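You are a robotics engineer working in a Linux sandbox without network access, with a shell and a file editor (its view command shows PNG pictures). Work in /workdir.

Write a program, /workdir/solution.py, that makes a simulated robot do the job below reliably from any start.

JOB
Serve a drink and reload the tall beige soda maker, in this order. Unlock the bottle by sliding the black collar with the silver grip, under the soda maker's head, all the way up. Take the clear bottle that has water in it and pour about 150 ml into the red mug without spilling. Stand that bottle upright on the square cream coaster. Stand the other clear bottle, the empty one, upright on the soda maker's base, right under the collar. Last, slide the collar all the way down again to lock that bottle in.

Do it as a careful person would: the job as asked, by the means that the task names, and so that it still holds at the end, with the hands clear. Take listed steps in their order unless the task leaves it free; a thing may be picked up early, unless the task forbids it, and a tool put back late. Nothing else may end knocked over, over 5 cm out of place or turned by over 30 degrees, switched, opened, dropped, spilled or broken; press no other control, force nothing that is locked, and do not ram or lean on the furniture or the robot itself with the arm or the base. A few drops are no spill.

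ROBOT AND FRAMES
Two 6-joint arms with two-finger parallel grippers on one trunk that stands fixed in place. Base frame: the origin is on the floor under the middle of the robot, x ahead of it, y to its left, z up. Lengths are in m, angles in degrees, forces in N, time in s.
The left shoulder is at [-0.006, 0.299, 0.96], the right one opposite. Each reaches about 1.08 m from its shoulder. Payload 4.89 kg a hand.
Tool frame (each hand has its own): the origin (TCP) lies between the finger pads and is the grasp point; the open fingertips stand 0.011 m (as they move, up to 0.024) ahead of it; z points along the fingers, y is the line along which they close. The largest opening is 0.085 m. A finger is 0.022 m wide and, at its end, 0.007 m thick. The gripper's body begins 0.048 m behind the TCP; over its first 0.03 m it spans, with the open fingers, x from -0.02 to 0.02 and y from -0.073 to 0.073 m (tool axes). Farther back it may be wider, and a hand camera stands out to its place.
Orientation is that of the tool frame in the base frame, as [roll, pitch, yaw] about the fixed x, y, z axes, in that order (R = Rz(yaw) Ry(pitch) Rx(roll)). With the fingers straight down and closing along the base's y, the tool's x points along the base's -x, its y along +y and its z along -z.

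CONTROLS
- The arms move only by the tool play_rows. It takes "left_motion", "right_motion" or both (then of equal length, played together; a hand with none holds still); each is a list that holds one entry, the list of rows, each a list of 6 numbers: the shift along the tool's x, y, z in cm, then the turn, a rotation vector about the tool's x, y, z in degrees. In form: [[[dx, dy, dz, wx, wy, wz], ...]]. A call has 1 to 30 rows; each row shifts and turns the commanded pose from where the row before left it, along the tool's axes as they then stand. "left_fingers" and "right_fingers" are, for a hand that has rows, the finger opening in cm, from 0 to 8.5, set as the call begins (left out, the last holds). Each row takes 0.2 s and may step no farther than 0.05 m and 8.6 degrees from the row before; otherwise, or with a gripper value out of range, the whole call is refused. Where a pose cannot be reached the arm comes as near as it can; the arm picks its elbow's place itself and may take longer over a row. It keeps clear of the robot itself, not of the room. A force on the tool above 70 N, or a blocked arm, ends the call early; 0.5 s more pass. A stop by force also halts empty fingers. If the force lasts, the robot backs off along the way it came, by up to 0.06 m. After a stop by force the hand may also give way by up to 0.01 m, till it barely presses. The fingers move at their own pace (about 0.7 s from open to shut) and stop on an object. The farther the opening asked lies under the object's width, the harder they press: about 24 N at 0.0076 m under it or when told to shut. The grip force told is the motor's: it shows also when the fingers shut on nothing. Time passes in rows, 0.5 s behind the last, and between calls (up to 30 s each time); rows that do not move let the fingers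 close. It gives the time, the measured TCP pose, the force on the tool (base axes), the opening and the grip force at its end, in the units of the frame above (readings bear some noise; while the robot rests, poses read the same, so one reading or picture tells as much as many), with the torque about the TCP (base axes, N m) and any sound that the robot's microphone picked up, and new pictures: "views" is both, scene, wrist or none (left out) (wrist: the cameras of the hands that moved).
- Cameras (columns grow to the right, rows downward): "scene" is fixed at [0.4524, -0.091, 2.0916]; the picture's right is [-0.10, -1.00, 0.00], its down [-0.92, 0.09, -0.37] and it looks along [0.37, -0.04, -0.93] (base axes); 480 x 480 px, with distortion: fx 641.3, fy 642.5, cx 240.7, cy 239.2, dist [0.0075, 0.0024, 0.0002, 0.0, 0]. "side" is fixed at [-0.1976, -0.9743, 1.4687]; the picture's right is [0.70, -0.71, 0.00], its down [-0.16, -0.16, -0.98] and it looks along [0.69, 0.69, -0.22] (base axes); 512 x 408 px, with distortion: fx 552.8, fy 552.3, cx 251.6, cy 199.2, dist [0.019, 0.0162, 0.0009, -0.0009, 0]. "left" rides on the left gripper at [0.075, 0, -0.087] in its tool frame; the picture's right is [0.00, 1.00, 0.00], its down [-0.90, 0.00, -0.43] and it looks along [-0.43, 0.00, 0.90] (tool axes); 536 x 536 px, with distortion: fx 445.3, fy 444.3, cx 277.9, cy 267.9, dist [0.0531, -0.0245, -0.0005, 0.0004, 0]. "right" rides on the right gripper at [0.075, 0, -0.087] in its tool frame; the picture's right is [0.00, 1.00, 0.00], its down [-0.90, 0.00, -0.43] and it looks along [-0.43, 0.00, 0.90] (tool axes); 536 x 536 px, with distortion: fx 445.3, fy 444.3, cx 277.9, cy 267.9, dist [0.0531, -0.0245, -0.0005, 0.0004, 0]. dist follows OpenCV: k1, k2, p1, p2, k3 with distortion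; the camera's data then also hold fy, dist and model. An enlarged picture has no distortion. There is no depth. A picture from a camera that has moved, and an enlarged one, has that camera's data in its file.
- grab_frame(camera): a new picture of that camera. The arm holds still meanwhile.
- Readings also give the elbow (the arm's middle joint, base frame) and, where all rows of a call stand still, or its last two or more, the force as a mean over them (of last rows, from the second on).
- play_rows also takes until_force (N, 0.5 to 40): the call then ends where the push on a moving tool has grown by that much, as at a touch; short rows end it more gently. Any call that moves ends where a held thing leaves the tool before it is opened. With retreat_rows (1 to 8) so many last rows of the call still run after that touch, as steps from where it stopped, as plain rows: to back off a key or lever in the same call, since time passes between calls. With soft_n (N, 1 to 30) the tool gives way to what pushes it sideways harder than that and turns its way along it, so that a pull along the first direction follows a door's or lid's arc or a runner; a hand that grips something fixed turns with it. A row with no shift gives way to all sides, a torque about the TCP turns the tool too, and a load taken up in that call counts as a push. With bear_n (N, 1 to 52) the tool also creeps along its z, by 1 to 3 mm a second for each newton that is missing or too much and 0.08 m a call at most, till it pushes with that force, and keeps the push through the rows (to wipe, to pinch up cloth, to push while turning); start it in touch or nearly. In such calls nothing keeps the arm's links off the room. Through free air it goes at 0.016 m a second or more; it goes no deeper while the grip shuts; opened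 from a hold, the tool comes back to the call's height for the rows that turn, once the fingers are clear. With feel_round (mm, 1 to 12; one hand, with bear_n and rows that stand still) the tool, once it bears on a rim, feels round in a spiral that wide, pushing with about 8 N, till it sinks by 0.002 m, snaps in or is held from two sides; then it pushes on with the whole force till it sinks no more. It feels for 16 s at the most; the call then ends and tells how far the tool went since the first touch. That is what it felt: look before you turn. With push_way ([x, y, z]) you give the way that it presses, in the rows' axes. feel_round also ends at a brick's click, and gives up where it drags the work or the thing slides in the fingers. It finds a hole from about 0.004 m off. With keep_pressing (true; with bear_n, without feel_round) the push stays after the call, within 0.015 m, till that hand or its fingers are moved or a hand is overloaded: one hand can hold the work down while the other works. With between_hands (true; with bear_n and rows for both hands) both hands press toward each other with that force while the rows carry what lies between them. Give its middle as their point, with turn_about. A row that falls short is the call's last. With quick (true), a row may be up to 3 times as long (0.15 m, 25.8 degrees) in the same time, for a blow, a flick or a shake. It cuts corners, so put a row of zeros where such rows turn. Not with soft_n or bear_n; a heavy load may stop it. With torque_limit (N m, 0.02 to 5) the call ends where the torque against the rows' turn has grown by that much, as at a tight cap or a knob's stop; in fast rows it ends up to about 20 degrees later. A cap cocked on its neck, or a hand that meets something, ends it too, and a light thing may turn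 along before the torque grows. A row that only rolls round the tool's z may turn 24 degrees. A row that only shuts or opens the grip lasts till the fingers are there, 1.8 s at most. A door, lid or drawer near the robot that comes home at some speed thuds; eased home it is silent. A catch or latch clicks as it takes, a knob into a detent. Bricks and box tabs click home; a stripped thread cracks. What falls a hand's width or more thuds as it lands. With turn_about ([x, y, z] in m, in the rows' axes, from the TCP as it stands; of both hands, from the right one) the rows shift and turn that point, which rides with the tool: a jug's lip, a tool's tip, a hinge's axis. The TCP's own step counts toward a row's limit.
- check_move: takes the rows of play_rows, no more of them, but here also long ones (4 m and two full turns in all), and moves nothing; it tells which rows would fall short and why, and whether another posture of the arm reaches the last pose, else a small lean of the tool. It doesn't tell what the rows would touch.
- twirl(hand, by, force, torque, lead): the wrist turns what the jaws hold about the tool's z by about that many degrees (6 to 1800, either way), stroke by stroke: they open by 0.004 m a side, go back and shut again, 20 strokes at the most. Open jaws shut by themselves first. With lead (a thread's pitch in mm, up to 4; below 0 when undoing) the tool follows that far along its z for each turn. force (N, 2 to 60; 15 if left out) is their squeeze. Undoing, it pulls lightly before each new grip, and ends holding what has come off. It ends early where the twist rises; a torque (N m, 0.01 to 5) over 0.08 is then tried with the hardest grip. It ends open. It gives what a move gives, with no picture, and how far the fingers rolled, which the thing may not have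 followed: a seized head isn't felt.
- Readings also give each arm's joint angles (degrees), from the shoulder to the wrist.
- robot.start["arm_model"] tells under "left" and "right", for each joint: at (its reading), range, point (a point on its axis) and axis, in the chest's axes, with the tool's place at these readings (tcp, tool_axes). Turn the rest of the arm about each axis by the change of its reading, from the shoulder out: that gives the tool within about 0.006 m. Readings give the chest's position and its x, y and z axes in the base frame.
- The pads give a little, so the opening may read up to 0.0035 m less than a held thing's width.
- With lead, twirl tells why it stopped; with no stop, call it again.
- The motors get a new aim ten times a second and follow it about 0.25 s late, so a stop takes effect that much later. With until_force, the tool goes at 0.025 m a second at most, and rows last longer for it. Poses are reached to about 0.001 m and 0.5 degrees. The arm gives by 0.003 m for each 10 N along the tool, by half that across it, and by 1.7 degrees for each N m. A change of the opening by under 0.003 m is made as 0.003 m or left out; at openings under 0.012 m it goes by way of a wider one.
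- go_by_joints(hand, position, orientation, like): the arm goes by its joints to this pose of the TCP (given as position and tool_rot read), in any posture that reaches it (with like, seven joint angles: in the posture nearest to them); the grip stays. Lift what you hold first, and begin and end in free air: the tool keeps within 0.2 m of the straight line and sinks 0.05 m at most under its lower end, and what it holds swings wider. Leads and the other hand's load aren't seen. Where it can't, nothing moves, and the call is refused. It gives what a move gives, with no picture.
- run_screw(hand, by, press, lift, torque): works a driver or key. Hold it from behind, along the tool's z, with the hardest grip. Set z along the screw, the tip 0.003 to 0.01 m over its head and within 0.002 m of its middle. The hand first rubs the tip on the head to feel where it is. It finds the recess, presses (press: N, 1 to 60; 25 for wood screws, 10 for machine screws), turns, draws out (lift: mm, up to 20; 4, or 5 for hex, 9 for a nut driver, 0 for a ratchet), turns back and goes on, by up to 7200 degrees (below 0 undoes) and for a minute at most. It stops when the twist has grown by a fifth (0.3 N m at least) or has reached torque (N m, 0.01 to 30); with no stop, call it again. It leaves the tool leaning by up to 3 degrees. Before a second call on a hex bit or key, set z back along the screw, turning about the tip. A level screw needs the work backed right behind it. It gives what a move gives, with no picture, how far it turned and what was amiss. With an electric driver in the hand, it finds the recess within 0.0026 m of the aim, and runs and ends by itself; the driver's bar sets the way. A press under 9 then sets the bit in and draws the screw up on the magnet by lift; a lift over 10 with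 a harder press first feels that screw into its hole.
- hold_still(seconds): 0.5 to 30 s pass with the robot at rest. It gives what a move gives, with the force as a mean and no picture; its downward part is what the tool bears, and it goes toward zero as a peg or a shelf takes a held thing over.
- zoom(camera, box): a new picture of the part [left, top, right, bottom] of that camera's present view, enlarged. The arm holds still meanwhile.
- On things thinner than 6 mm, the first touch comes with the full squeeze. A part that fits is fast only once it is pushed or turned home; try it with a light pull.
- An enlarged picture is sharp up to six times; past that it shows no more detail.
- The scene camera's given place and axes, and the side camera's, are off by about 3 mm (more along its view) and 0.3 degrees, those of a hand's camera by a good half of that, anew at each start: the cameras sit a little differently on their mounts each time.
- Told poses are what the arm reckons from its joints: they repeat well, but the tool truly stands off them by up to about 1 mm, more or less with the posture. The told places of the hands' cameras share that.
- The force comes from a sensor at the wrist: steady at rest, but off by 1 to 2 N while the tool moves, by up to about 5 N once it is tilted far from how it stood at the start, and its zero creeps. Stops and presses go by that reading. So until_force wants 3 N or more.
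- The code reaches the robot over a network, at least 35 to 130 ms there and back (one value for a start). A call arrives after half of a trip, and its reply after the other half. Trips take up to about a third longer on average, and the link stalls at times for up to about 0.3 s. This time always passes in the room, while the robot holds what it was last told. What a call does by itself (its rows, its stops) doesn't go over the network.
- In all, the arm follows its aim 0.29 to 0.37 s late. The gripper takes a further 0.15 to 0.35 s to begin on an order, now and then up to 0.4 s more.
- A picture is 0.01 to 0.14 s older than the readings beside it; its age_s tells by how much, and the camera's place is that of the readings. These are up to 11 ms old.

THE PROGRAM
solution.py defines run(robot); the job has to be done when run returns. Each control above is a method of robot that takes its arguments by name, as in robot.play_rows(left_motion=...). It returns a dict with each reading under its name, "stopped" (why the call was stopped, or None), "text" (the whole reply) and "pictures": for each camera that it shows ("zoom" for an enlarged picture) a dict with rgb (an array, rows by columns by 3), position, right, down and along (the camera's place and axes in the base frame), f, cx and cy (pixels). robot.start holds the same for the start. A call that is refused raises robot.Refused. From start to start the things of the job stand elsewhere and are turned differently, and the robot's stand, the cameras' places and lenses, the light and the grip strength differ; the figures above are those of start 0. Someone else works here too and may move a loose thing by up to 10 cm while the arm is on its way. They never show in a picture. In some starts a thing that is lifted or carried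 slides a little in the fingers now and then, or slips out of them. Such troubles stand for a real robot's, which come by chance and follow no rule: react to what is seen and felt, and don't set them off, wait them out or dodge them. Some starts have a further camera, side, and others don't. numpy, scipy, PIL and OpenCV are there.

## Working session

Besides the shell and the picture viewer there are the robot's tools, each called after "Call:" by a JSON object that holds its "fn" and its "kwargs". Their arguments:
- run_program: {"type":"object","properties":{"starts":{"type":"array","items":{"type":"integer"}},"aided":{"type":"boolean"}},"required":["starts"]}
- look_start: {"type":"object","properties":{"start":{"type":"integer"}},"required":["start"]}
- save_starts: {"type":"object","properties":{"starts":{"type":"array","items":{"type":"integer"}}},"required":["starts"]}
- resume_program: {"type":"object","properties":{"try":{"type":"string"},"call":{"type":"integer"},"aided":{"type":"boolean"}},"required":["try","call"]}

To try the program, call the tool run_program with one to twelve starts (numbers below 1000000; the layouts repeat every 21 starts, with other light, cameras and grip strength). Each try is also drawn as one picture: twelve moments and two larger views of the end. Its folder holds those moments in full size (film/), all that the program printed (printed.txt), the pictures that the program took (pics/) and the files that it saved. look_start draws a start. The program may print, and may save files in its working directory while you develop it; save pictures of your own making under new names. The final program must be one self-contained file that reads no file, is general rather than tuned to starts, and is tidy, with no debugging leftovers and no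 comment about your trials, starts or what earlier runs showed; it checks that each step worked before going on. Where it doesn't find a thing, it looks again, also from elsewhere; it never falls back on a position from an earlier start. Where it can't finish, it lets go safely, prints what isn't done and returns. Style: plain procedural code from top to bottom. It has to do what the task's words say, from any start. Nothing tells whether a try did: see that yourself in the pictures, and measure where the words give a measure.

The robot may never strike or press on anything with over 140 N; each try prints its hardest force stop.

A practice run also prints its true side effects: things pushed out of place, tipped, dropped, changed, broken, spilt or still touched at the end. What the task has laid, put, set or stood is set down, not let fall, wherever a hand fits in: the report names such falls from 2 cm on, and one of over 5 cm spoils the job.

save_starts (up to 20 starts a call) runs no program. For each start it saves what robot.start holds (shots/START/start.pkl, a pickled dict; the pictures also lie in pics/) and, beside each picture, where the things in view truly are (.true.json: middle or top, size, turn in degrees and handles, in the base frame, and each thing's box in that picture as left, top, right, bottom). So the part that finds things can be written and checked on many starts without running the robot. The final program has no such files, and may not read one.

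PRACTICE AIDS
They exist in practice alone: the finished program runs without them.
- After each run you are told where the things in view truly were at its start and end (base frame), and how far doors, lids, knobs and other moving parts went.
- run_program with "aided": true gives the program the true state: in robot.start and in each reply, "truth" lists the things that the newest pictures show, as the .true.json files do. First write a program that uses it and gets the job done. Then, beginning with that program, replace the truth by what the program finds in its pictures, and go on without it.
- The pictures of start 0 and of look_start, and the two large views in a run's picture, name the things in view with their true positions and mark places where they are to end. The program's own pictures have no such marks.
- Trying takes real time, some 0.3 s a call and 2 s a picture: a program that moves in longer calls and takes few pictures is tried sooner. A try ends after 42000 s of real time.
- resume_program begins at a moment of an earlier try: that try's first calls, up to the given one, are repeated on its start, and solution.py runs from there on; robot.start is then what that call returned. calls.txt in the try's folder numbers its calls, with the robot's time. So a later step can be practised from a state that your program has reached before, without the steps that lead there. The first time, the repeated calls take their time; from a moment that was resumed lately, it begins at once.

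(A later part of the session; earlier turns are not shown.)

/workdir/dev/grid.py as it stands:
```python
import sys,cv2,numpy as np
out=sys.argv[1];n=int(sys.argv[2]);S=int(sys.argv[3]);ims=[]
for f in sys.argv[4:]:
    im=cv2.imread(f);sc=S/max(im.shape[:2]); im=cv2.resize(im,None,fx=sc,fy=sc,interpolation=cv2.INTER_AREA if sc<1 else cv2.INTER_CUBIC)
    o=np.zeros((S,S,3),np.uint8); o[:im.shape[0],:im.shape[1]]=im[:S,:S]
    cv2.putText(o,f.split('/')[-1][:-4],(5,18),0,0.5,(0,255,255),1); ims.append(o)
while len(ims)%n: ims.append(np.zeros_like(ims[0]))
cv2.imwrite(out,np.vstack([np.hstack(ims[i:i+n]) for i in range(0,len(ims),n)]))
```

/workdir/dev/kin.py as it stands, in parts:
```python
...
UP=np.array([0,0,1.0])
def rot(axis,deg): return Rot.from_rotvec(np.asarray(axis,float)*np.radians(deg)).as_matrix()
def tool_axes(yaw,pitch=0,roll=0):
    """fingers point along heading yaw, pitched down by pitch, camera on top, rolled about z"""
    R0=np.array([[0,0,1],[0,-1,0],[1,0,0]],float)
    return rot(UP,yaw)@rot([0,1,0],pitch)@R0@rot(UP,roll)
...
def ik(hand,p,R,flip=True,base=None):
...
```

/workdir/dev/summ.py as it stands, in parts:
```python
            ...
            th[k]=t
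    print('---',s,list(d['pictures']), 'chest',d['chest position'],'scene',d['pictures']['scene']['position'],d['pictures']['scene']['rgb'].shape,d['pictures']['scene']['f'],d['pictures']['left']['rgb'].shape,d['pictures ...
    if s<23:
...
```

View /workdir/dev/g.png

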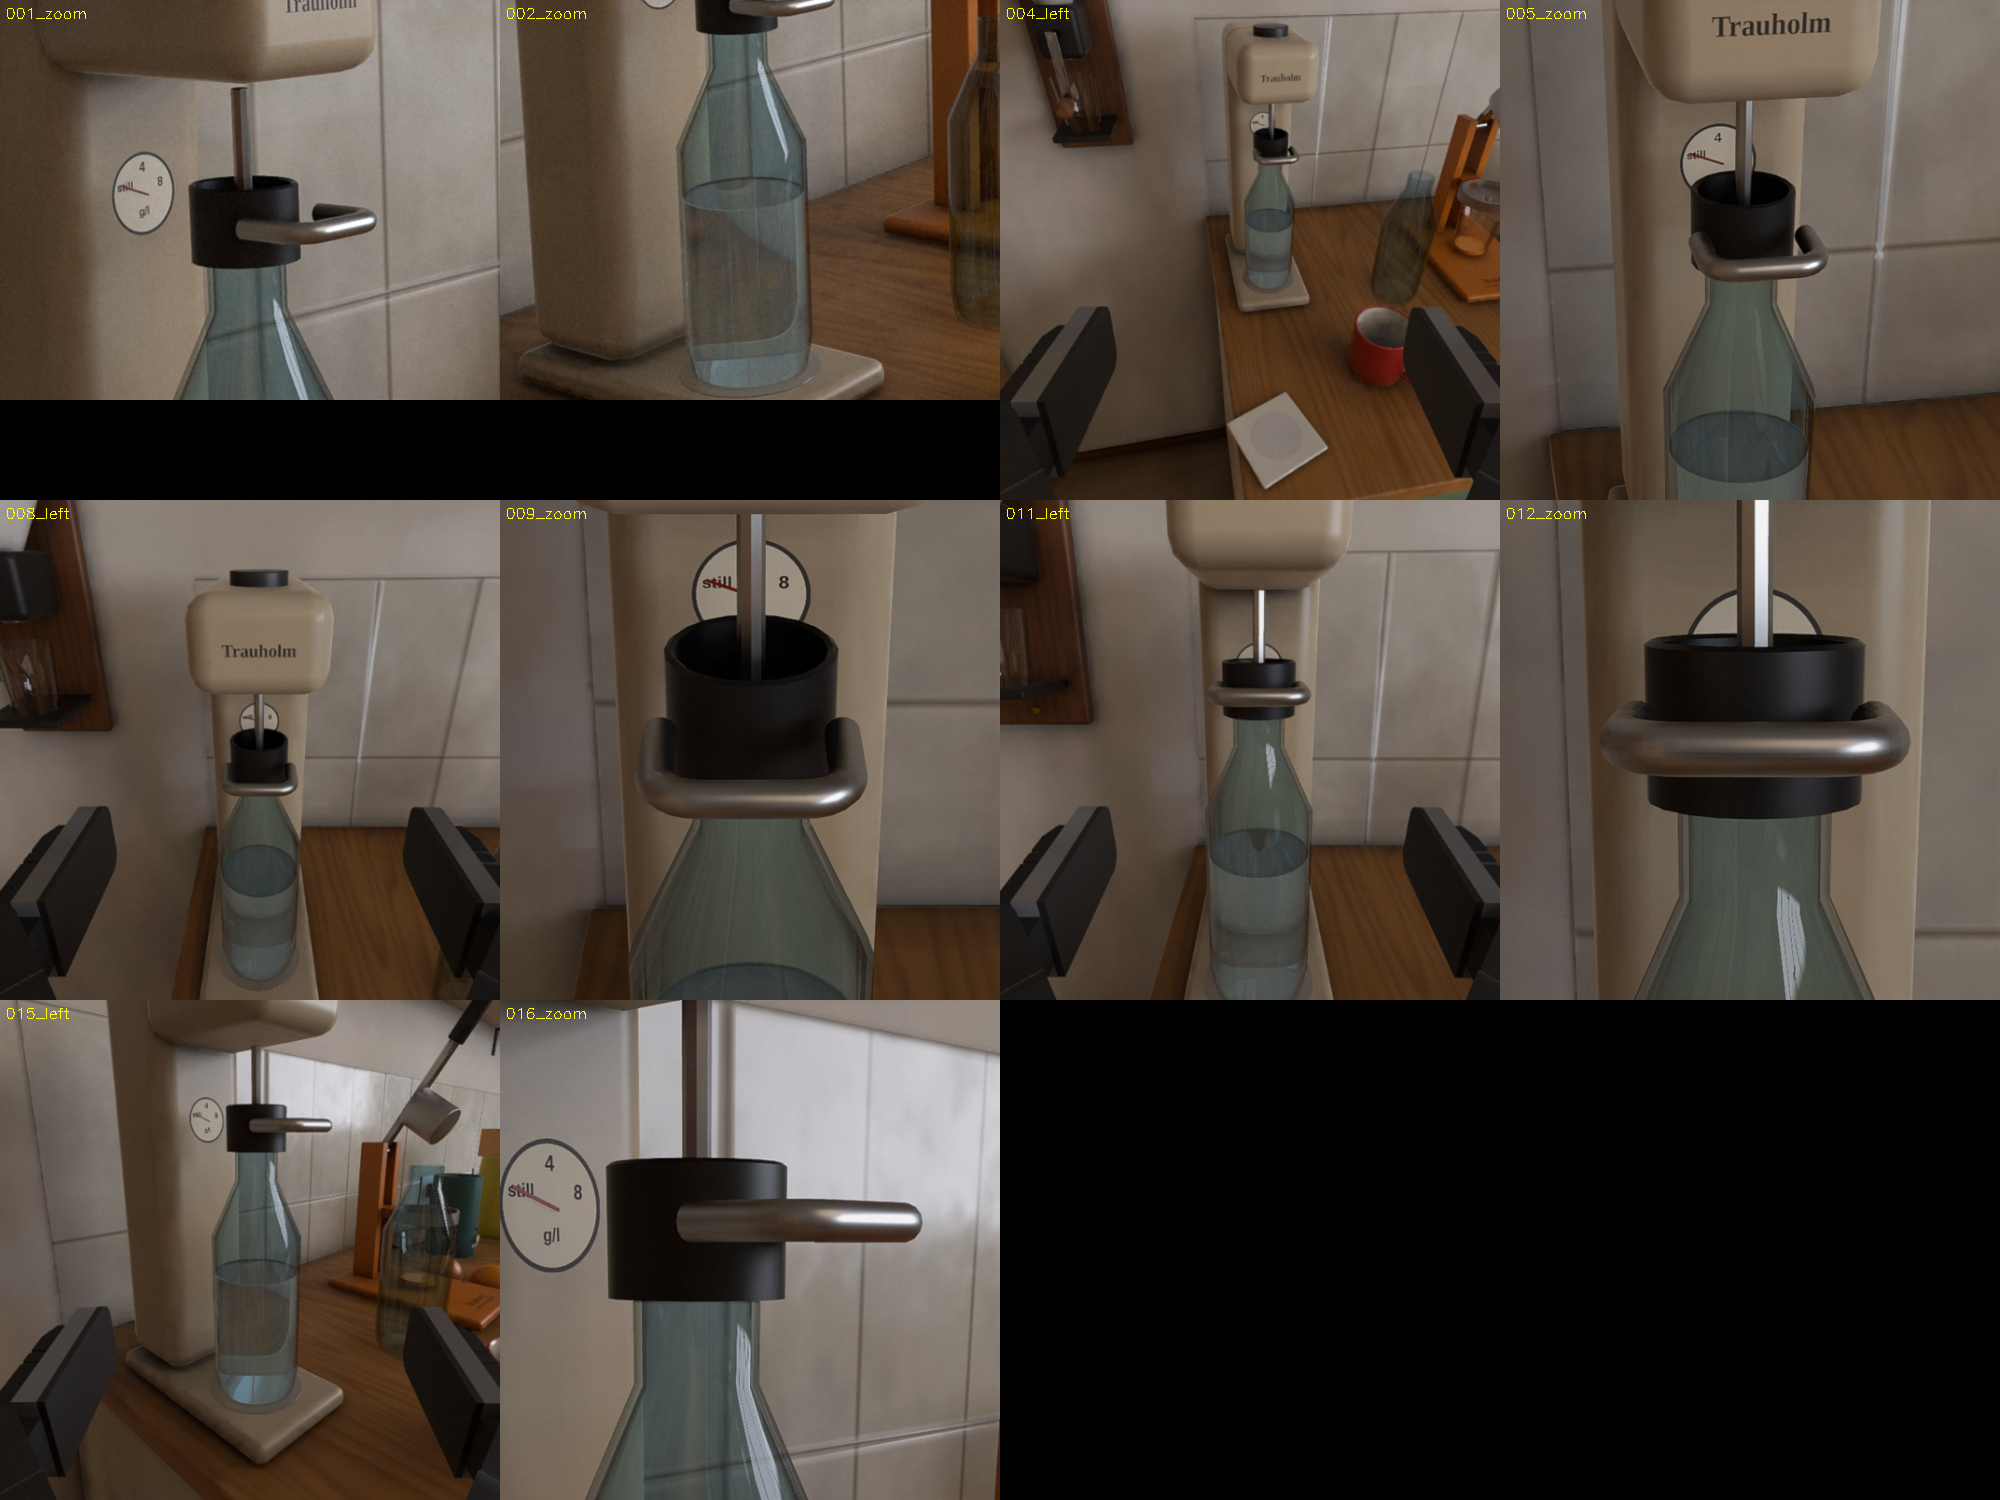

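```bash
cd /workdir; cat > dev/cam.py <<'E'
import numpy as np,cv2,json
def load(f):
    c=json.load(open(f[:-4]+'.json'))
    for k in('position','right','down','along','dist'):
        if k in c: c[k]=np.array(c[k])
    c['rgb']=cv2.imread(f)[:,:,::-1].copy(); return c
def project(c,P):
    d=np.asarray(P,float)-c['position']; z=d@c['along']; x=d@c['right']/z; y=d@c['down']/z
    if c.get('dist') is not None:
        k1,k2,p1,p2,k3=c['dist']; r=x*x+y*y; g=1+r*(k1+r*(k2+r*k3))
        x,y=x*g+2*p1*x*y+p2*(r+2*x*x),y*g+p1*(r+2*y*y)+2*p2*x*y
    return np.stack([c['cx']+c['f']*x,c['cy']+c.get('fy',c['f'])*y],-1)
def rect(c,o,a,b,ra,rb,res):
    A,B=np.meshgrid(np.arange(ra[0],ra[1],res),np.arange(rb[1],rb[0],-res))
    P=np.array(o)+A[...,None]*np.array(a)+B[...,None]*np.array(b)
    uv=project(c,P).astype(np.float32)
    return cv2.remap(c['rgb'],uv[...,0],uv[...,1],cv2.INTER_CUBIC)
def gridded(im,ra,rb,res,step=0.01):
    im=im[:,:,::-1].copy(); ov=im.copy()
    for v in np.arange(np.ceil(ra[0]/step)*step,ra[1],step):
        u=int(round((v-ra[0])/res)); cv2.line(ov,(u,0),(u,im.shape[0]),(0,255,255),1)
    for v in np.arange(np.ceil(rb[0]/step)*step,rb[1],step):
        u=int(round((rb[1]-v)/res)); cv2.line(ov,(0,u),(im.shape[1],u),(0,255,255),1)
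    im=cv2.addWeighted(im,0.8,ov,0.2,0)
    for v in np.arange(np.ceil(ra[0]/step/2)*step*2,ra[1],step*2):
        cv2.putText(im,'%d'%round(v*1000),(int((v-ra[0])/res),12),0,0.35,(0,255,255),1)
    for v in np.arange(np.ceil(rb[0]/step)*step,rb[1],step):
        cv2.putText(im,'%d'%round(v*1000),(0,int((rb[1]-v)/res)),0,0.35,(0,255,255),1)
    return im
E
cat > dev/t1.py <<'E'
import sys; sys.path.insert(0,'dev')
from cam import *
o=np.array([0.985,0.097,0]);ims=[]
for f in ('011_left','015_left','004_left'):
    c=load(f'runs/003_start6/pics/{f}.png'); d=o-c['position']; d[2]=0; d/=np.linalg.norm(d); a=np.array([d[1],-d[0],0])
    ra,rb=(-.09,.09),(0.89,1.32)
    ims.append(gridded(rect(c,o,a,[0,0,1],ra,rb,0.0003),ra,rb,0.0003))
cv2.imwrite('dev/g.png',np.hstack(ims))
import json
for f in ('009_zoom',): print(open(f'runs/003_start6/pics/{f}.json').read(), cv2.imread(f'runs/003_start6/pics/{f}.png').shape)
E
python3 dev/t1.py
```

```text
{"position": [0.6649, 0.0961, 1.3248], "right": [-0.0006, -1.0, -0.003], "down": [-0.4303, 0.0029, -0.9027], "along": [0.9027, 0.0007, -0.4303], "f": 1326.4, "cx": 270.5, "cy": 193.4, "age_s": 0.034} (536, 536, 3)
```

View /workdir/dev/g.png

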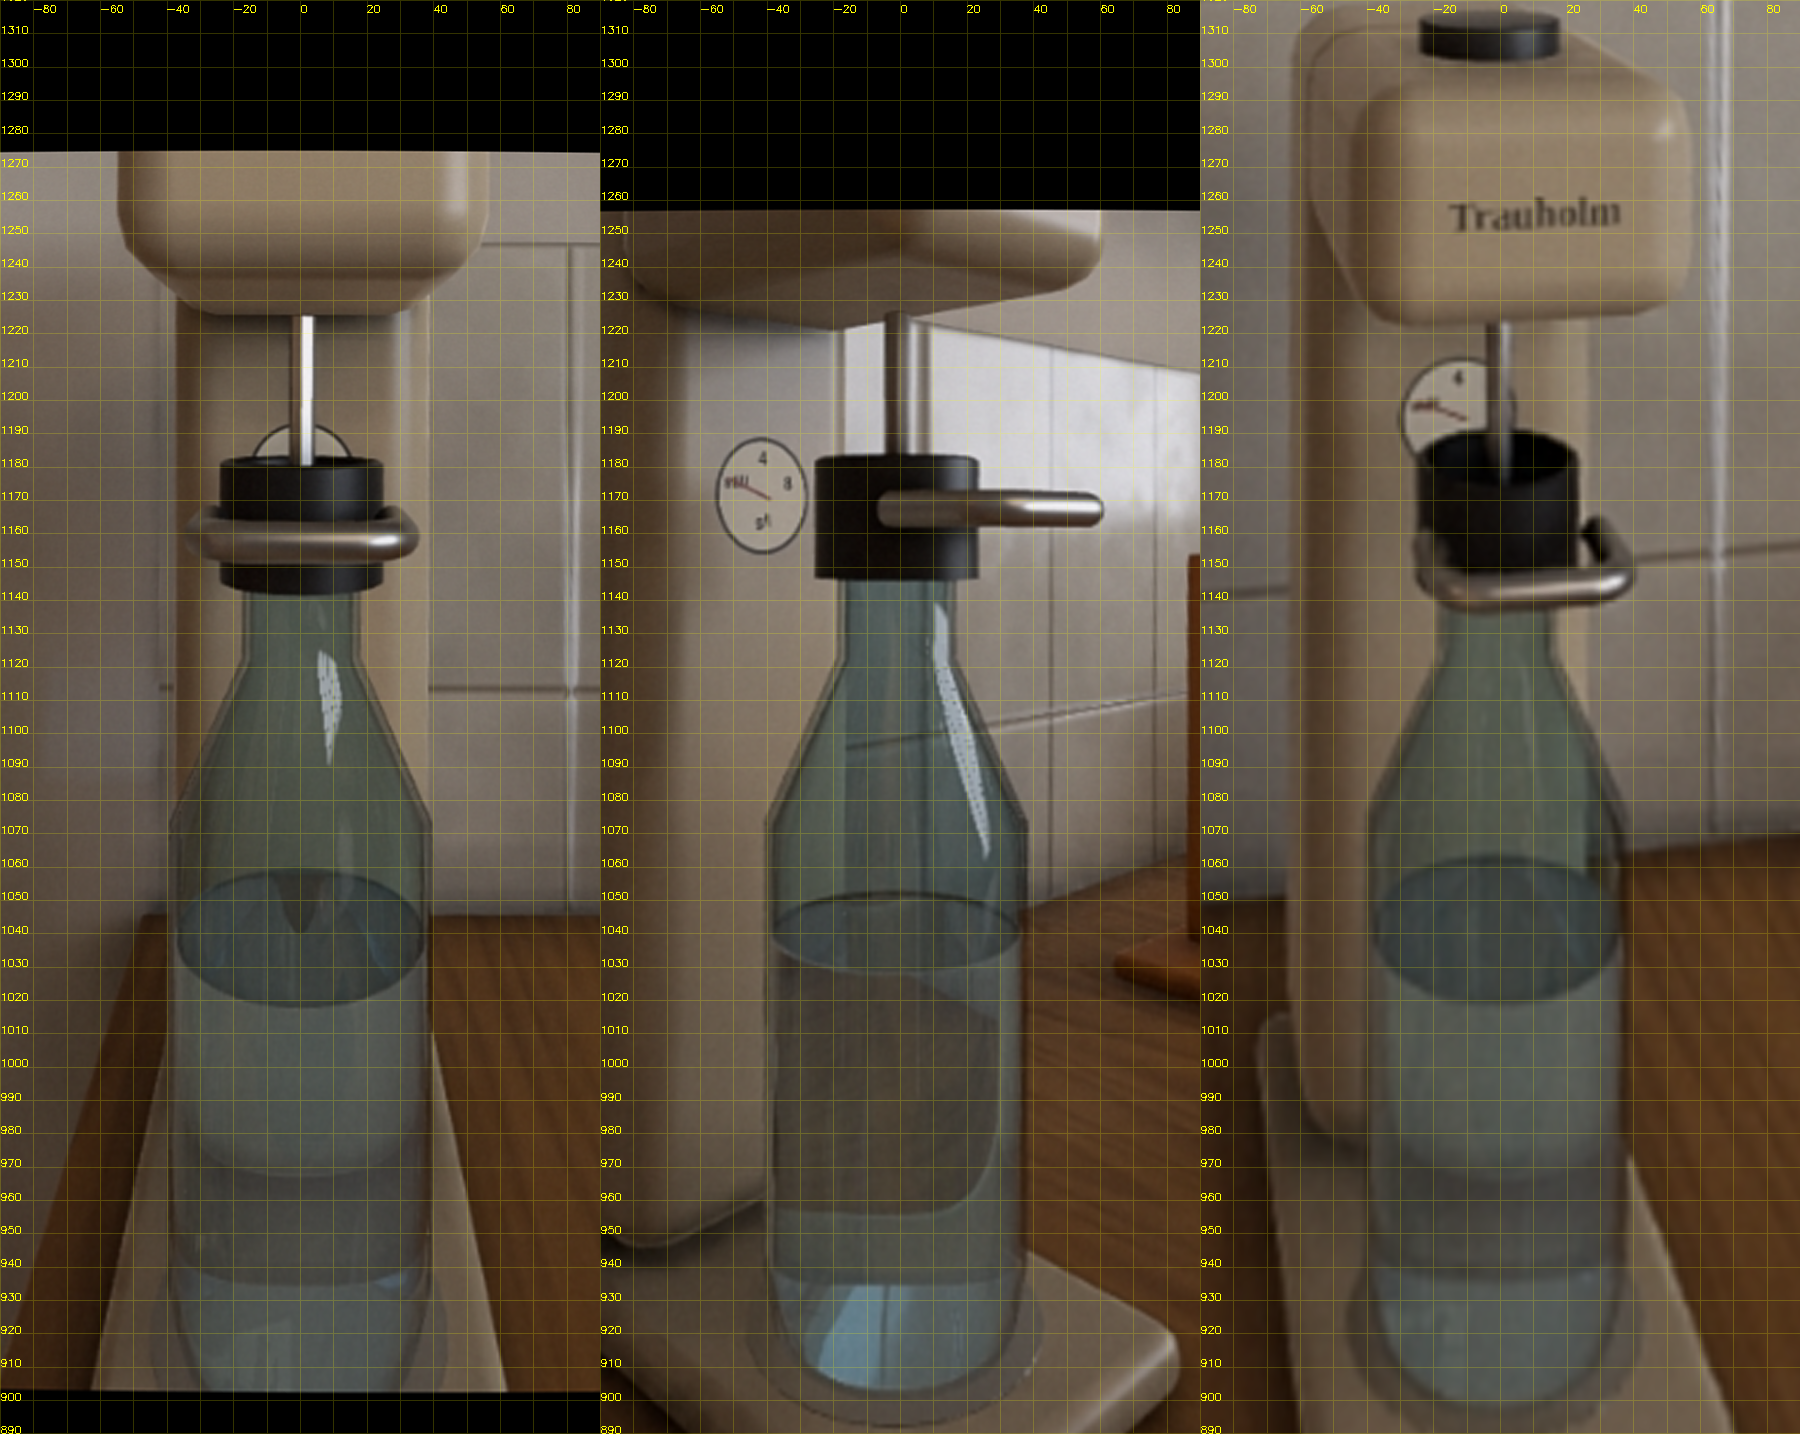

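```bash
cd /workdir; sed '/^if __name__/,$d' dev/kin.py > dev/base.py; cat >> dev/base.py <<'E'
import pickle
LOG=[]
S={}
def rpy(R): return list(Rot.from_matrix(R).as_euler('xyz',degrees=True))
def note(r,tag='',hand='left'):
    if 'left_position' in r: S.update(r)
    LOG.append((tag,r))
    if tag and 'left_position' in r:
        print(tag,'t',r['t'],r[hand+'_position'],r[hand+'_tool_rot'],'F',r.get(hand+'_mean force',r[hand+'_contact_force']),'M',r[hand+'_moment'],'w',r[hand+'_grip_width'],r[hand+'_grip_force'],r['stopped'],{k:v for k,v in r.items() if 'sound' in k or 'hear' in k})
    return r
def pose(hand): return np.array(S[hand+'_position']),Rot.from_euler('xyz',S[hand+'_tool_rot'],degrees=True).as_matrix()
def rows_for(start,poses):
    p,R=start;rows=[]
    for p2,R2 in poses:
        rows.append(list(R.T@(p2-p)*100)+list(np.degrees(Rot.from_matrix(R.T@R2).as_rotvec())));p,R=p2,R2
    return rows
def line(a,b,step=0.03,turn=6):
    w=Rot.from_matrix(a[1].T@b[1]).as_rotvec()
    n=int(max(1,np.ceil(1.5*max(np.linalg.norm(b[0]-a[0])/step,np.degrees(np.linalg.norm(w))/turn))))
    s=np.arange(1,n+1)/n;s=s*s*(3-2*s)
    return [(a[0]+(b[0]-a[0])*k,a[1]@Rot.from_rotvec(w*k).as_matrix()) for k in s]
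def play(robot,hand,poses,tag='',fingers=None,**kw):
    rows=rows_for(pose(hand),poses)
    for i in range(0,len(rows),30):
        a={hand+'_motion':[rows[i:i+30]]}
        if fingers is not None: a[hand+'_fingers']=fingers
        r=note(robot.play_rows(**a,**kw),tag,hand)
        if r['stopped']: break
    return r
def move(robot,hand,p,R,tag='',step=0.03,turn=6,**kw):
    return play(robot,hand,line(pose(hand),(np.array(p,float),R),step,turn),tag,**kw)
def grip(robot,hand,cm,tag='',n=1,**kw):
    return note(robot.play_rows(**{hand+'_motion':[[[0]*6]*n],hand+'_fingers':cm},**kw),tag,hand)
def joints(robot,hand,p,R,tag=''):
    return note(robot.go_by_joints(hand=hand,position=list(p),orientation=rpy(R),like=list(ik(hand,np.array(p),R))),tag,hand)
def snap(robot,cam,tag=''):
    r=note(robot.grab_frame(camera=cam)); 
    if tag: print(tag,[{k:v for k,v in t.items() if k not in('size','box','axis','moves','shut_open','handles')} for t in r.get('truth',[]) if 'bottle' in t['name'] or t['name']=='mug'])
    return r
E
cat dev/base.py > solution.py; cat >> solution.py <<'E'
def run(robot):
    note(robot.start)
    T={t['name']+(str(t['foot_top_z'][0]) if t['name']=='soda bottle' else ''):t for t in robot.start['truth']}
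    seat=np.array(T['soda maker seat']['top']); mug=np.array(T['mug']['centre'])
    h='left'
    joints(robot,h,[0.5,0.2,1.3],tool_axes(-10,10),'start')
    H=np.array([seat[0]-0.058-0.012,seat[1],1.164]); R=tool_axes(0,0,-90)
    move(robot,h,H-[0.06,0,0],R,'pre',fingers=2.4,step=0.045,turn=8)
    snap(robot,'left')
    move(robot,h,H,R,'in',until_force=8)
    grip(robot,h,0.5,'close',views='both')
    move(robot,h,H+[0,0,0.02],R,'up',step=0.005,until_force=40)
    move(robot,h,H+[0,0,0.04],R,'up',step=0.005,until_force=40)
    move(robot,h,H+[0,0,0.052],R,'up',step=0.005,until_force=20)
    snap(robot,'side','top');snap(robot,'left')
    c=robot.start['pictures']['side']; d=np.array([seat[0]-0.03,seat[1],1.21])-c['position']; u,v=c['cx']+c['f']*(d@c['right'])/(d@c['along']),c['cy']+c['f']*(d@c['down'])/(d@c['along'])
    robot.zoom(camera='side',box=[int(u-50),int(v-40),int(u+50),int(v+40)])
    move(robot,h,H+[0,0,0.046],R,'relax',step=0.005)
    grip(robot,h,1.8,'open')
    move(robot,h,H+[-0.08,0,0.046],R,'out')
    R=tool_axes(0); G=np.array([seat[0],seat[1],1.04])
    move(robot,h,G-[0.15,0,0],R,'pre',fingers=8.5)
    snap(robot,'left','collar')
    note(robot.hold_still(seconds=2),'tare')
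    move(robot,h,G,R,'in',until_force=5)
    snap(robot,'left','in')
    grip(robot,h,0,'close')
    snap(robot,'left','closed')
    move(robot,h,G+[0,0,0.008],R,'lift')
    note(robot.hold_still(seconds=2),'weigh')
    snap(robot,'left','lifted')
    move(robot,h,G+[-0.2,0,0.01],R,'out',step=0.02)
    note(robot.hold_still(seconds=2),'weigh')
    # pour
    R0=tool_axes(-30)
    def at(tilt,z):
        R=R0@rot(UP,tilt); lip=np.array([0.103,0.017,0])
        return np.array([mug[0],mug[1],z])-0.01*R0[:,1]-R@lip,R
    move(robot,h,[0.75,0.12,1.15],R0,'carry',step=0.02)
    move(robot,h,*at(0,1.25),'over',step=0.02)
    for i in range(3): note(robot.hold_still(seconds=2),'weigh')
    move(robot,h,*at(50,1.09),'tilt',step=0.02,turn=4)
    for a in (56,60,63,66,68,70,72,74,76,78,80):
        move(robot,h,*at(a,max(1.035,1.09-(a-50)*0.003)),'',step=0.02,turn=1)
        note(robot.hold_still(seconds=1),'w%d'%a)
        note(robot.hold_still(seconds=2),'w%d'%a)
        if a in (60,68,74,80): snap(robot,'left','pour'); snap(robot,'side')
    move(robot,h,*at(50,1.09),'tilt',step=0.02,turn=4)
    move(robot,h,*at(0,1.25),'over',step=0.02,turn=4)
    for i in range(3): note(robot.hold_still(seconds=2),'weigh')
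    snap(robot,'left','after'); snap(robot,'scene')
    pickle.dump(LOG,open('log.pkl','wb'))
E
```

```text
(no output)
```

Call:
{"fn": "run_program", "kwargs": {"starts": [6], "aided": true}}

```text
start 6: the program ran to its end; ended at 156 s after 80 calls; force stops 1, the hardest at 70 N; side effects: red mug tipped; spilled 6 ml or g; red mug was pushed out of place; soda bottle is still touched; something was spilt; picture: runs/004_start6/film.png
truly, at the start (base frame, m): bottle collar middle [0.968, 0.097, 1.159], slid to 0.046 (shut 0.0, open 0.046); soda bottle middle [0.985, 0.097, 1.031], turned 0.0 degrees; mug middle [0.764, -0.028, 0.942], turned -150.0 degrees; transfer coaster middle [0.703, 0.142, 0.902], turned 111.0 degrees; soda bottle middle [0.93, -0.114, 1.011], turned 86.0 degrees; soda maker seat top [0.985, 0.097, 0.921], turned -90.0 degrees
truly, at the end (base frame, m): bottle collar middle [0.963, 0.097, 1.205], slid to 0.0 (shut 0.0, open 0.046); soda bottle middle [0.775, -0.003, 1.139], turned -30.0 degrees; mug middle [0.812, 0.013, 0.938], turned 142.0 degrees; transfer coaster middle [0.703, 0.142, 0.902], turned 111.0 degrees; soda bottle middle [0.93, -0.114, 1.011], turned 86.0 degrees; soda maker seat top [0.98, 0.097, 0.921], turned -90.0 degrees; soda maker gas key middle [0.995, 0.097, 1.304], slid to -0.0 (shut 0.0, open 0.008); soda maker middle [1.025, 0.097, 1.1], turned -90.0 degrees; citrus press lever middle [1.012, -0.3, 1.208], turned to -0.0 degrees (shut 0.0, open 60.0); glass middle [1.005, -0.3, 0.958], turned 0.0 degrees; baking counter first fourth drawer middle [0.845, -0.075, 0.736], slid to 0.0 (shut 0.0, open 0.432); citrus press middle [1.005, -0.3, 1.022], turned -90.0 degrees
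truly, parts that move: bottle collar slides from 0 (shut) to 46 (open) mm: 46 at the start, -0 to 46 on the way, 0 at the end; soda maker gas key slides from 0 (shut) to 8 (open) mm: -0 at the start, -0 to -0 on the way, -0 at the end; citrus press lever turns from 0 (shut) to 60 (open) degrees: -0 at the start, -0 to -0 on the way, -0 at the end; baking counter first fourth drawer slides from 0 (shut) to 432 (open) mm: 0 at the start, 0 to 0 on the way, 0 at the end
', 'centre': [0.821, 0.08, 1.021], 'yaw': -30.0, 'tilt': 74, 'foot_top_z': [0.953, 1.088]}, {'name': 'mug', 'centre': [0.816, 0.028, 0.938], 'yaw': 141.0, 'tilt': 90, 'foot_top_z': [0.9, 0.976]}, {'name': 'soda bottle', 'centre': [0.93, -0.114, 1.011], 'yaw': 86.0, 'tilt': 0, 'foot_top_z': [0.9, 1.123]}]
w76 t 125.7 [0.8207, 0.0708, 1.0266] [-89.9, -14.0, -119.8] F [0.21, 0.4, -6.34] M [-0.2, 0.11, -0.1] w 0.0759 35.6 None {}
w76 t 128.4 [0.8207, 0.0708, 1.0266] [-89.9, -14.0, -119.8] F [0.22, 0.39, -6.32] M [-0.22, 0.1, -0.07] w 0.0759 35.8 None {}
w78 t 131.6 [0.8213, 0.0708, 1.0305] [-89.9, -11.7, -120.3] F [-0.05, 0.38, -6.14] M [-0.17, 0.12, -0.09] w 0.0759 36.0 None {}
w78 t 134.3 [0.8213, 0.0708, 1.0305] [-89.9, -11.7, -120.3] F [-0.05, 0.41, -6.14] M [-0.17, 0.15, -0.11] w 0.0759 36.3 None {}
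w80 t 137.3 [0.8213, 0.0707, 1.0339] [-89.9, -10.2, -119.9] F [0.05, 0.33, -6.06] M [-0.18, 0.08, -0.17] w 0.0759 35.6 None {}
w80 t 140.0 [0.8213, 0.0707, 1.034] [-89.9, -10.2, -119.9] F [0.06, 0.3, -6.05] M [-0.17, 0.1, -0.11] w 0.0759 35.6 None {}
pour [{'name': 'bottle collar', 'centre': [0.963, 0.097, 1.205], 'now': 0.0}, {'name': 'soda bottle', 'centre': [0.822, 0.08, 1.032], 'yaw': -29.0, 'tilt': 80, 'foot_top_z': [0.975, 1.09]}, {'name': 'mug', 'centre': [0.816, 0.028, 0.938], 'yaw': 141.0, 'tilt': 90, 'foot_top_z': [0.9, 0.976]}, {'name': 'soda bottle', 'centre': [0.93, -0.114, 1.011], 'yaw': 86.0, 'tilt': 0, 'foot_top_z': [0.9, 1.123]}]
tilt t 143.5 [0.8141, 0.059, 1.0367] [-90.0, -39.8, -120.0] F [0.1, 0.8, -6.1] M [-0.18, 0.11, -0.17] w 0.0759 35.9 None {}
over t 148.1 [0.7783, -0.0048, 1.1473] [136.7, -89.7, 13.3] F [0.4, 0.8, -6.1] M [0.02, 0.01, -0.18] w 0.0759 35.5 None {}
weigh t 150.7 [0.7784, -0.0047, 1.1473] [138.2, -89.7, 11.8] F [0.19, 0.66, -6.03] M [0.03, 0.03, -0.17] w 0.0759 35.7 None {}
weigh t 153.4 [0.7784, -0.0047, 1.1473] [138.2, -89.7, 11.8] F [0.16, 0.67, -6.09] M [0.01, 0.0, -0.17] w 0.0759 35.9 None {}
weigh t 156.0 [0.7784, -0.0047, 1.1473] [138.1, -89.7, 12.0] F [0.17, 0.7, -6.08] M [0.03, 0.02, -0.15] w 0.0759 35.5 None {}
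after [{'name': 'bottle collar', 'centre': [0.963, 0.097, 1.205], 'now': 0.0}, {'name': 'soda bottle', 'centre': [0.775, -0.003, 1.139], 'yaw': -30.0, 'tilt': 1, 'foot_top_z': [1.026, 1.251]}, {'name': 'mug', 'centre': [0.812, 0.013, 0.938], 'yaw': 142.0, 'tilt': 90, 'foot_top_z': [0.9, 0.976]}, {'name': 'soda bottle', 'centre': [0.93, -0.114, 1.011], 'yaw': 86.0, 'tilt': 0, 'foot_top_z': [0.9, 1.123]}]
```

```bash
cd /workdir; cut -c1-330 runs/004_start6/printed.txt | head -52
```

```text
start t 4.5 [0.5001, 0.2002, 1.3005] [-179.7, -79.8, -10.2] F [1.1, 0.1, 0.1] M [0.02, 0.02, -0.08] w 0.0851 0.1 None {}
pre t 9.0 [0.8551, 0.0958, 1.1647] [89.9, 0.2, 89.8] F [0.9, 0.1, -0.1] M [0.03, -0.02, -0.03] w 0.0248 0.0 None {}
in t 12.3 [0.9148, 0.0975, 1.1644] [89.9, 0.1, 89.8] F [0.7, -0.2, -0.4] M [0.04, -0.07, 0.01] w 0.0248 0.1 None {}
close t 13.9 [0.9148, 0.0973, 1.1641] [89.9, 0.1, 90.3] F [0.67, 0.03, -0.29] M [0.02, -0.11, 0.06] w 0.0095 22.8 None {}
up t 16.0 [0.9159, 0.0976, 1.1826] [90.4, -0.1, 90.0] F [2.6, 1.1, -15.6] M [-0.04, 0.15, 0.07] w 0.0095 23.2 None {}
up t 18.2 [0.9149, 0.0971, 1.2047] [90.4, -0.1, 90.0] F [2.3, 1.1, -15.9] M [-0.01, 0.11, 0.11] w 0.0095 22.9 None {}
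up t 19.8 [0.916, 0.0964, 1.2138] [89.9, 0.0, 89.9] F [4.8, 0.4, -19.5] M [0.06, 0.21, 0.05] w 0.0095 22.7 None {}
top [{'name': 'bottle collar', 'centre': [0.969, 0.096, 1.208], 'now': -0.0}, {'name': 'soda bottle', 'centre': [0.983, 0.096, 1.034], 'yaw': 0.0, 'tilt': 1, 'foot_top_z': [0.922, 1.146]}, {'name': 'mug', 'centre': [0.764, -0.028, 0.942], 'yaw': -150.0, 'tilt': 0, 'foot_top_z': [0.9, 0.985]}, {'name': 'soda bottle', 'centre': [0
relax t 21.4 [0.9137, 0.0971, 1.2124] [89.6, 0.0, 89.8] F [2.3, -0.7, -15.5] M [0.09, 0.13, -0.11] w 0.0095 22.9 None {}
open t 24.3 [0.912, 0.0968, 1.2143] [89.3, 0.0, 89.8] F [-1.32, -0.29, -6.64] M [0.02, -0.05, -0.04] w 0.0185 1.6 None {}
out t 26.0 [0.8355, 0.0968, 1.2091] [89.8, 0.1, 90.2] F [1.6, 0.0, -0.4] M [0.02, -0.08, -0.04] w 0.0185 0.1 None {}
pre t 31.4 [0.8351, 0.0971, 1.0402] [174.7, -89.8, 5.3] F [1.1, 0.0, 0.2] M [0.02, 0.02, -0.05] w 0.0851 0.1 None {}
collar [{'name': 'bottle collar', 'centre': [0.963, 0.097, 1.205], 'now': 0.0}, {'name': 'soda bottle', 'centre': [0.981, 0.097, 1.031], 'yaw': 0.0, 'tilt': 0, 'foot_top_z': [0.92, 1.143]}, {'name': 'mug', 'centre': [0.764, -0.028, 0.942], 'yaw': -150.0, 'tilt': 0, 'foot_top_z': [0.9, 0.985]}, {'name': 'soda bottle', 'centre': [
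tare t 34.1 [0.8351, 0.0971, 1.0402] [168.1, -89.8, 12.0] F [1.14, -0.11, 0.04] M [0.01, -0.08, -0.03] w 0.0851 0.2 None {}
in t 41.0 [0.9841, 0.0968, 1.0401] [170.5, -89.8, 9.6] F [1.0, 0.0, -0.7] M [0.02, -0.1, -0.03] w 0.0851 0.0 None {}
in [{'name': 'bottle collar', 'centre': [0.963, 0.097, 1.205], 'now': 0.0}, {'name': 'soda bottle', 'centre': [0.981, 0.097, 1.031], 'yaw': 0.0, 'tilt': 0, 'foot_top_z': [0.92, 1.143]}, {'name': 'mug', 'centre': [0.764, -0.028, 0.942], 'yaw': -150.0, 'tilt': 0, 'foot_top_z': [0.9, 0.985]}, {'name': 'soda bottle', 'centre': [0.93
close t 43.4 [0.9841, 0.0966, 1.0404] [-20.1, -90.0, -160.0] F [0.74, 0.3, 1.31] M [0.2, 0.21, -0.06] w 0.0759 36.1 None {}
closed [{'name': 'bottle collar', 'centre': [0.963, 0.097, 1.205], 'now': 0.0}, {'name': 'soda bottle', 'centre': [0.981, 0.097, 1.032], 'yaw': 0.0, 'tilt': 0, 'foot_top_z': [0.92, 1.143]}, {'name': 'mug', 'centre': [0.764, -0.028, 0.942], 'yaw': -150.0, 'tilt': 0, 'foot_top_z': [0.9, 0.985]}, {'name': 'soda bottle', 'centre': [
lift t 44.5 [0.9854, 0.0971, 1.0453] [-167.5, -89.9, -12.6] F [1.0, 0.3, -7.0] M [0.03, -0.12, -0.07] w 0.0759 35.8 None {}
weigh t 47.2 [0.9854, 0.0972, 1.0474] [12.1, -90.0, 167.8] F [0.94, 0.16, -7.16] M [0.04, -0.17, -0.06] w 0.0759 35.8 None {}
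lifted [{'name': 'bottle collar', 'centre': [0.963, 0.097, 1.205], 'now': 0.0}, {'name': 'soda bottle', 'centre': [0.982, 0.097, 1.038], 'yaw': 0.0, 'tilt': 0, 'foot_top_z': [0.927, 1.15]}, {'name': 'mug', 'centre': [0.764, -0.028, 0.942], 'yaw': -150.0, 'tilt': 0, 'foot_top_z': [0.9, 0.985]}, {'name': 'soda bottle', 'centre': [
out t 51.4 [0.785, 0.0974, 1.0499] [-163.6, -90.0, -16.5] F [1.3, 0.5, -6.8] M [0.05, -0.1, -0.09] w 0.0759 36.1 None {}
weigh t 54.0 [0.7851, 0.0974, 1.0498] [15.6, -90.0, 164.3] F [1.24, 0.4, -6.72] M [0.06, -0.08, -0.1] w 0.0759 36.3 None {}
carry t 56.6 [0.7502, 0.1198, 1.1499] [-108.0, -89.9, -101.9] F [0.2, -0.3, -6.6] M [0.01, -0.05, -0.04] w 0.0759 35.4 None {}
over t 59.4 [0.7767, -0.0049, 1.1467] [-115.8, -89.9, -94.1] F [0.4, 1.0, -6.4] M [-0.02, 0.0, -0.18] w 0.0759 35.6 None {}
weigh t 62.1 [0.7767, -0.0047, 1.1468] [-113.8, -89.9, -96.0] F [0.07, 0.95, -6.14] M [0.02, 0.03, -0.15] w 0.0759 35.6 None {}
weigh t 64.7 [0.7767, -0.0047, 1.1468] [-114.3, -89.9, -95.6] F [0.06, 0.92, -6.12] M [0.03, 0.06, -0.16] w 0.0759 35.7 None {}
weigh t 67.3 [0.7767, -0.0047, 1.1468] [-113.7, -89.9, -96.2] F [0.12, 0.96, -6.1] M [0.04, 0.09, -0.11] w 0.0759 34.8 None {}
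tilt t 72.0 [0.8096, 0.061, 1.0522] [-92.8, -42.4, -119.2] F [-11.7, 9.3, 30.8] M [-0.34, 2.33, -0.61] w 0.0759 35.3 None {}
w56 t 75.5 [0.8132, 0.0621, 1.0412] [-92.7, -39.7, -119.2] F [-0.02, 0.51, -6.24] M [-0.17, 0.12, -0.05] w 0.0759 36.0 None {}
w56 t 78.1 [0.8132, 0.0621, 1.0412] [-92.7, -39.7, -119.2] F [-0.08, 0.57, -6.2] M [-0.18, 0.1, -0.11] w 0.0759 35.5 None {}
w60 t 83.6 [0.8171, 0.0655, 1.0232] [-90.0, -30.3, -119.9] F [0.26, 0.21, -5.59] M [-0.17, 0.19, -0.09] w 0.0759 35.9 None {}
w60 t 86.2 [0.8171, 0.0656, 1.0231] [-90.0, -30.3, -119.9] F [0.19, 0.25, -5.53] M [-0.16, 0.21, -0.08] w 0.0759 35.2 None {}
pour [{'name': 'bottle collar', 'centre': [0.963, 0.097, 1.205], 'now': 0.0}, {'name': 'soda bottle', 'centre': [0.818, 0.074, 1.019], 'yaw': -29.0, 'tilt': 60, 'foot_top_z': [0.93, 1.108]}, {'name': 'mug', 'centre': [0.823, 0.019, 0.948], 'yaw': 146.0, 'tilt': 90, 'foot_top_z': [0.888, 1.007]}, {'name': 'soda bottle', 'centre':
w63 t 90.0 [0.8186, 0.0669, 1.0193] [-89.9, -26.9, -120.1] F [-0.54, 1.31, -4.81] M [-0.11, 0.31, -0.12] w 0.0759 35.9 None {}
w63 t 92.6 [0.8186, 0.0669, 1.0193] [-89.9, -26.9, -120.1] F [-0.53, 1.31, -4.79] M [-0.15, 0.26, -0.18] w 0.0759 35.9 None {}
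w66 t 96.0 [0.8195, 0.0679, 1.0155] [-89.8, -23.9, -119.8] F [0.05, 0.68, -5.56] M [-0.16, 0.2, -0.17] w 0.0759 35.4 None {}
w66 t 98.7 [0.8195, 0.068, 1.0155] [-89.8, -23.9, -119.9] F [0.35, 0.37, -5.52] M [-0.13, 0.24, -0.12] w 0.0759 35.7 None {}
w68 t 101.8 [0.8203, 0.069, 1.0131] [-90.3, -22.1, -120.2] F [0.02, 0.42, -5.81] M [-0.15, 0.17, -0.06] w 0.0759 35.9 None {}
w68 t 104.4 [0.8203, 0.0691, 1.0131] [-90.3, -22.1, -120.2] F [-0.02, 0.45, -5.82] M [-0.14, 0.19, -0.07] w 0.0759 36.1 None {}
pour [{'name': 'bottle collar', 'centre': [0.963, 0.097, 1.205], 'now': 0.0}, {'name': 'soda bottle', 'centre': [0.821, 0.078, 1.01], 'yaw': -30.0, 'tilt': 68, 'foot_top_z': [0.932, 1.087]}, {'name': 'mug', 'centre': [0.816, 0.028, 0.938], 'yaw': 141.0, 'tilt': 90, 'foot_top_z': [0.9, 0.976]}, {'name': 'soda bottle', 'centre': [
w70 t 108.0 [0.8208, 0.0692, 1.0157] [-90.1, -20.0, -119.7] F [0.12, 0.73, -6.12] M [-0.19, 0.12, -0.13] w 0.0759 36.2 None {}
w70 t 110.6 [0.8208, 0.0692, 1.0157] [-90.1, -20.0, -119.7] F [0.18, 0.72, -6.11] M [-0.19, 0.12, -0.1] w 0.0759 36.1 None {}
w72 t 113.8 [0.8205, 0.0697, 1.0191] [-89.9, -17.8, -119.8] F [-0.05, 0.44, -6.12] M [-0.18, 0.12, -0.12] w 0.0759 35.8 None {}
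w72 t 116.5 [0.8205, 0.0697, 1.0191] [-89.9, -17.8, -119.8] F [-0.02, 0.43, -6.15] M [-0.17, 0.12, -0.08] w 0.0759 36.0 None {}
w74 t 119.5 [0.8204, 0.0707, 1.0232] [-90.0, -16.1, -120.3] F [0.03, 0.4, -6.04] M [-0.18, 0.14, -0.11] w 0.0759 35.5 None {}
w74 t 122.2 [0.8204, 0.0707, 1.0232] [-90.0, -16.1, -120.3] F [0.04, 0.43, -6.06] M [-0.16, 0.17, -0.09] w 0.0759 36.0 None {}
pour [{'name': 'bottle collar', 'centre': [0.963, 0.097, 1.205], 'now': 0.0}, {'name': 'soda bottle', 'centre': [0.821, 0.08, 1.021], 'yaw': -30.0, 'tilt': 74, 'foot_top_z': [0.953, 1.088]}, {'name': 'mug', 'centre': [0.816, 0.028, 0.938], 'yaw': 141.0, 'tilt': 90, 'foot_top_z': [0.9, 0.976]}, {'name': 'soda bottle', 'centre': [
w76 t 125.7 [0.8207, 0.0708, 1.0266] [-89.9, -14.0, -119.8] F [0.21, 0.4, -6.34] M [-0.2, 0.11, -0.1] w 0.0759 35.6 None {}
w76 t 128.4 [0.8207, 0.0708, 1.0266] [-89.9, -14.0, -119.8] F [0.22, 0.39, -6.32] M [-0.22, 0.1, -0.07] w 0.0759 35.8 None {}
w78 t 131.6 [0.8213, 0.0708, 1.0305] [-89.9, -11.7, -120.3] F [-0.05, 0.38, -6.14] M [-0.17, 0.12, -0.09] w 0.0759 36.0 None {}
w78 t 134.3 [0.8213, 0.0708, 1.0305] [-89.9, -11.7, -120.3] F [-0.05, 0.41, -6.14] M [-0.17, 0.15, -0.11] w 0.0759 36.3 None {}
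```

View /workdir/runs/004_start6/film.png

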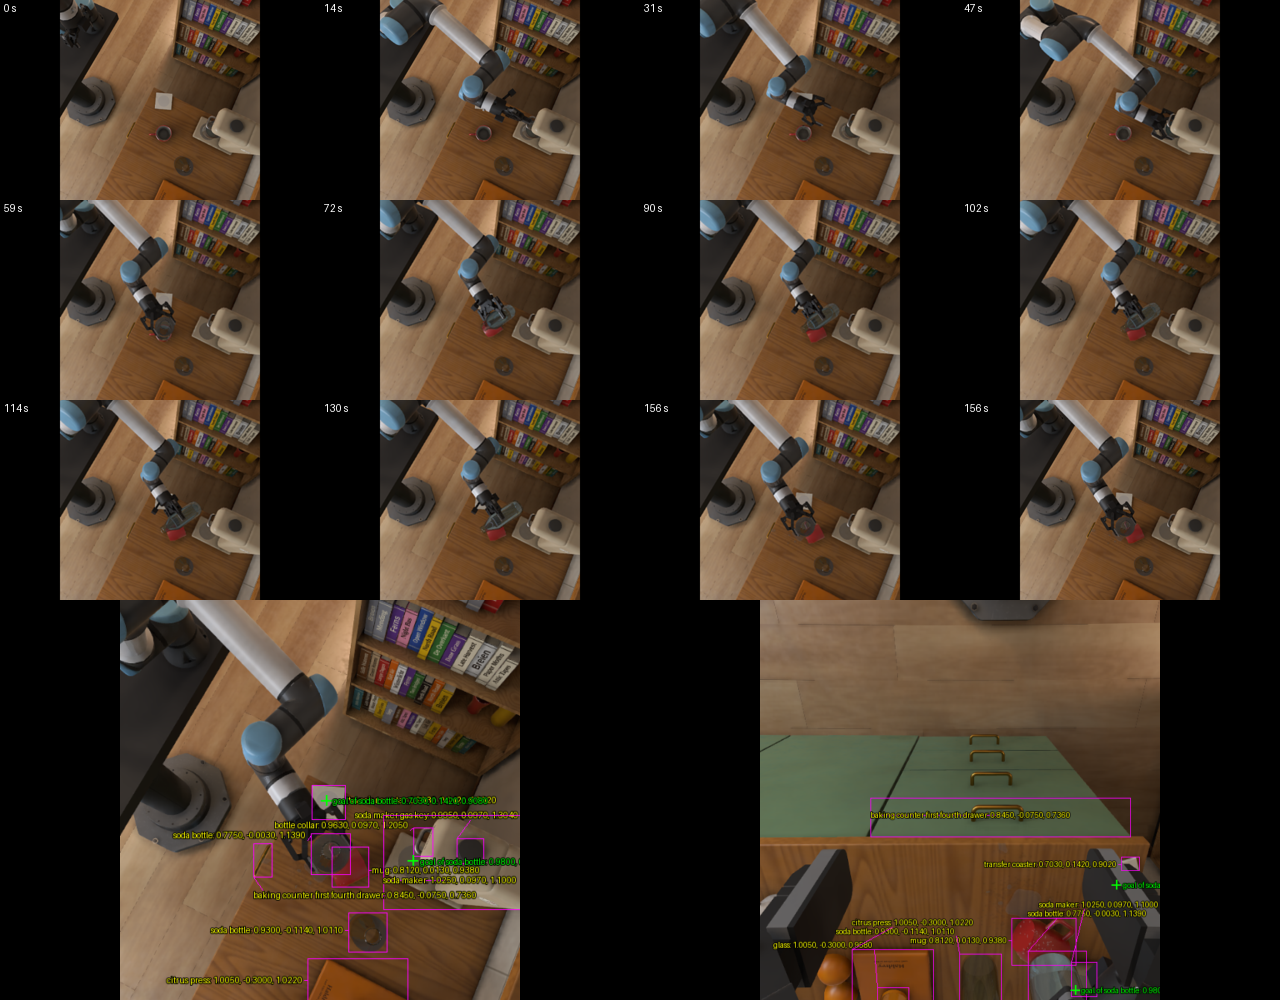

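```bash
cd /workdir; ls runs/004_start6/pics/*.png | xargs -n1 basename | tr '\n' ' '; P=runs/004_start6/pics; python3 dev/grid.py dev/g.png 4 480 $(ls $P/*_left.png $P/*zoom.png | grep -v /000_) $(ls $P/*_side.png | tail -1); python3 - <<'E'
import pickle
L=pickle.load(open('/workdir/runs/004_start6/log.pkl','rb'))
for t,r in L:
    if t in('close','tilt'): print(r['text'][:900]); print([k for k in r]); break
print([k for k in L[3][1]], L[3][1]['text'])
E
cat runs/004_start6/calls.txt | head -30 | tr '\n' ';'
```

```text
000_left.png 000_right.png 000_scene.png 000_side.png 004_left.png 006_left.png 006_scene.png 011_side.png 012_left.png 013_zoom.png 020_left.png 024_left.png 026_left.png 030_left.png 051_left.png 052_side.png 065_left.png 066_side.png 079_left.png 080_side.png 092_left.png 093_side.png 101_left.png 102_scene.png t: 13.9
left_position: [0.9148, 0.0973, 1.1641]
left_tool_rot: [89.9, 0.1, 90.3]
left_contact_force: [0.9, -0.4, -0.4]
left_mean force: [0.67, 0.03, -0.29]
left_moment: [0.02, -0.11, 0.06]
left_grip_width: 0.0095
left_grip_force: 22.8
left_joint angles: [16.7, 42.6, 0.0, 48.7, 1.4, -107.0, 90.1]
left_elbow: [0.3341, 0.3311, 1.273]
right_position: [0.3631, -0.1371, 1.3208]
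right_tool_rot: [180.0, 0.0, -180.0]
right_contact_force: [0.1, 0.1, 0.3]
right_mean force: [0.08, 0.04, 0.19]
right_moment: [-0.02, 0.01, 0.0]
right_grip_width: 0.0851
right_grip_force: 0.1
right_joint angles: [24.1, -7.4, 0.0, 69.9, 62.4, 90.0, 24.2]
right_elbow: [0.007, -0.4361, 1.381]
left joints allow a turn about the tool's z of: [260.0, -80.0]
chest position: [0.0, -0.0001, 0.9601]
chest axes: [[1.0, 0.0, 0.0], [0.0, 1.0, 0.0], [0.0, 0.0, 1.0]]
['stopped', 'text', 't', 'left_position', 'left_tool_rot', 'left_contact_force', 'left_mean force', 'left_moment', 'left_grip_width', 'left_grip_force', 'left_joint angles', 'left_elbow', 'right_position', 'right_tool_rot', 'right_contact_force', 'right_mean force', 'right_moment', 'right_grip_width', 'right_grip_force', 'right_joint angles', 'right_elbow', "left joints allow a turn about the tool's z of", 'chest position', 'chest axes', 'truth', 'pictures']
['stopped', 'text', 'taken', 'truth', 'pictures'] taken
1 4.5 s go_by_joints;2 9.0 s play_rows;3 9.1 s grab_frame;4 12.3 s play_rows;5 13.9 s play_rows;6 16.0 s play_rows;7 18.2 s play_rows;8 19.8 s play_rows;9 19.9 s grab_frame;10 20.1 s grab_frame;11 20.2 s zoom;12 21.4 s play_rows;13 24.3 s play_rows;14 26.0 s play_rows;15 31.4 s play_rows;16 31.5 s grab_frame;17 34.1 s hold_still;18 41.0 s play_rows;19 41.1 s grab_frame;20 43.4 s play_rows;21 43.5 s grab_frame;22 44.5 s play_rows;23 47.2 s hold_still;24 47.3 s grab_frame;25 51.4 s play_rows;26 54.0 s hold_still;27 56.6 s play_rows;28 59.4 s play_rows;29 62.1 s hold_still;30 64.7 s hold_still;
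```

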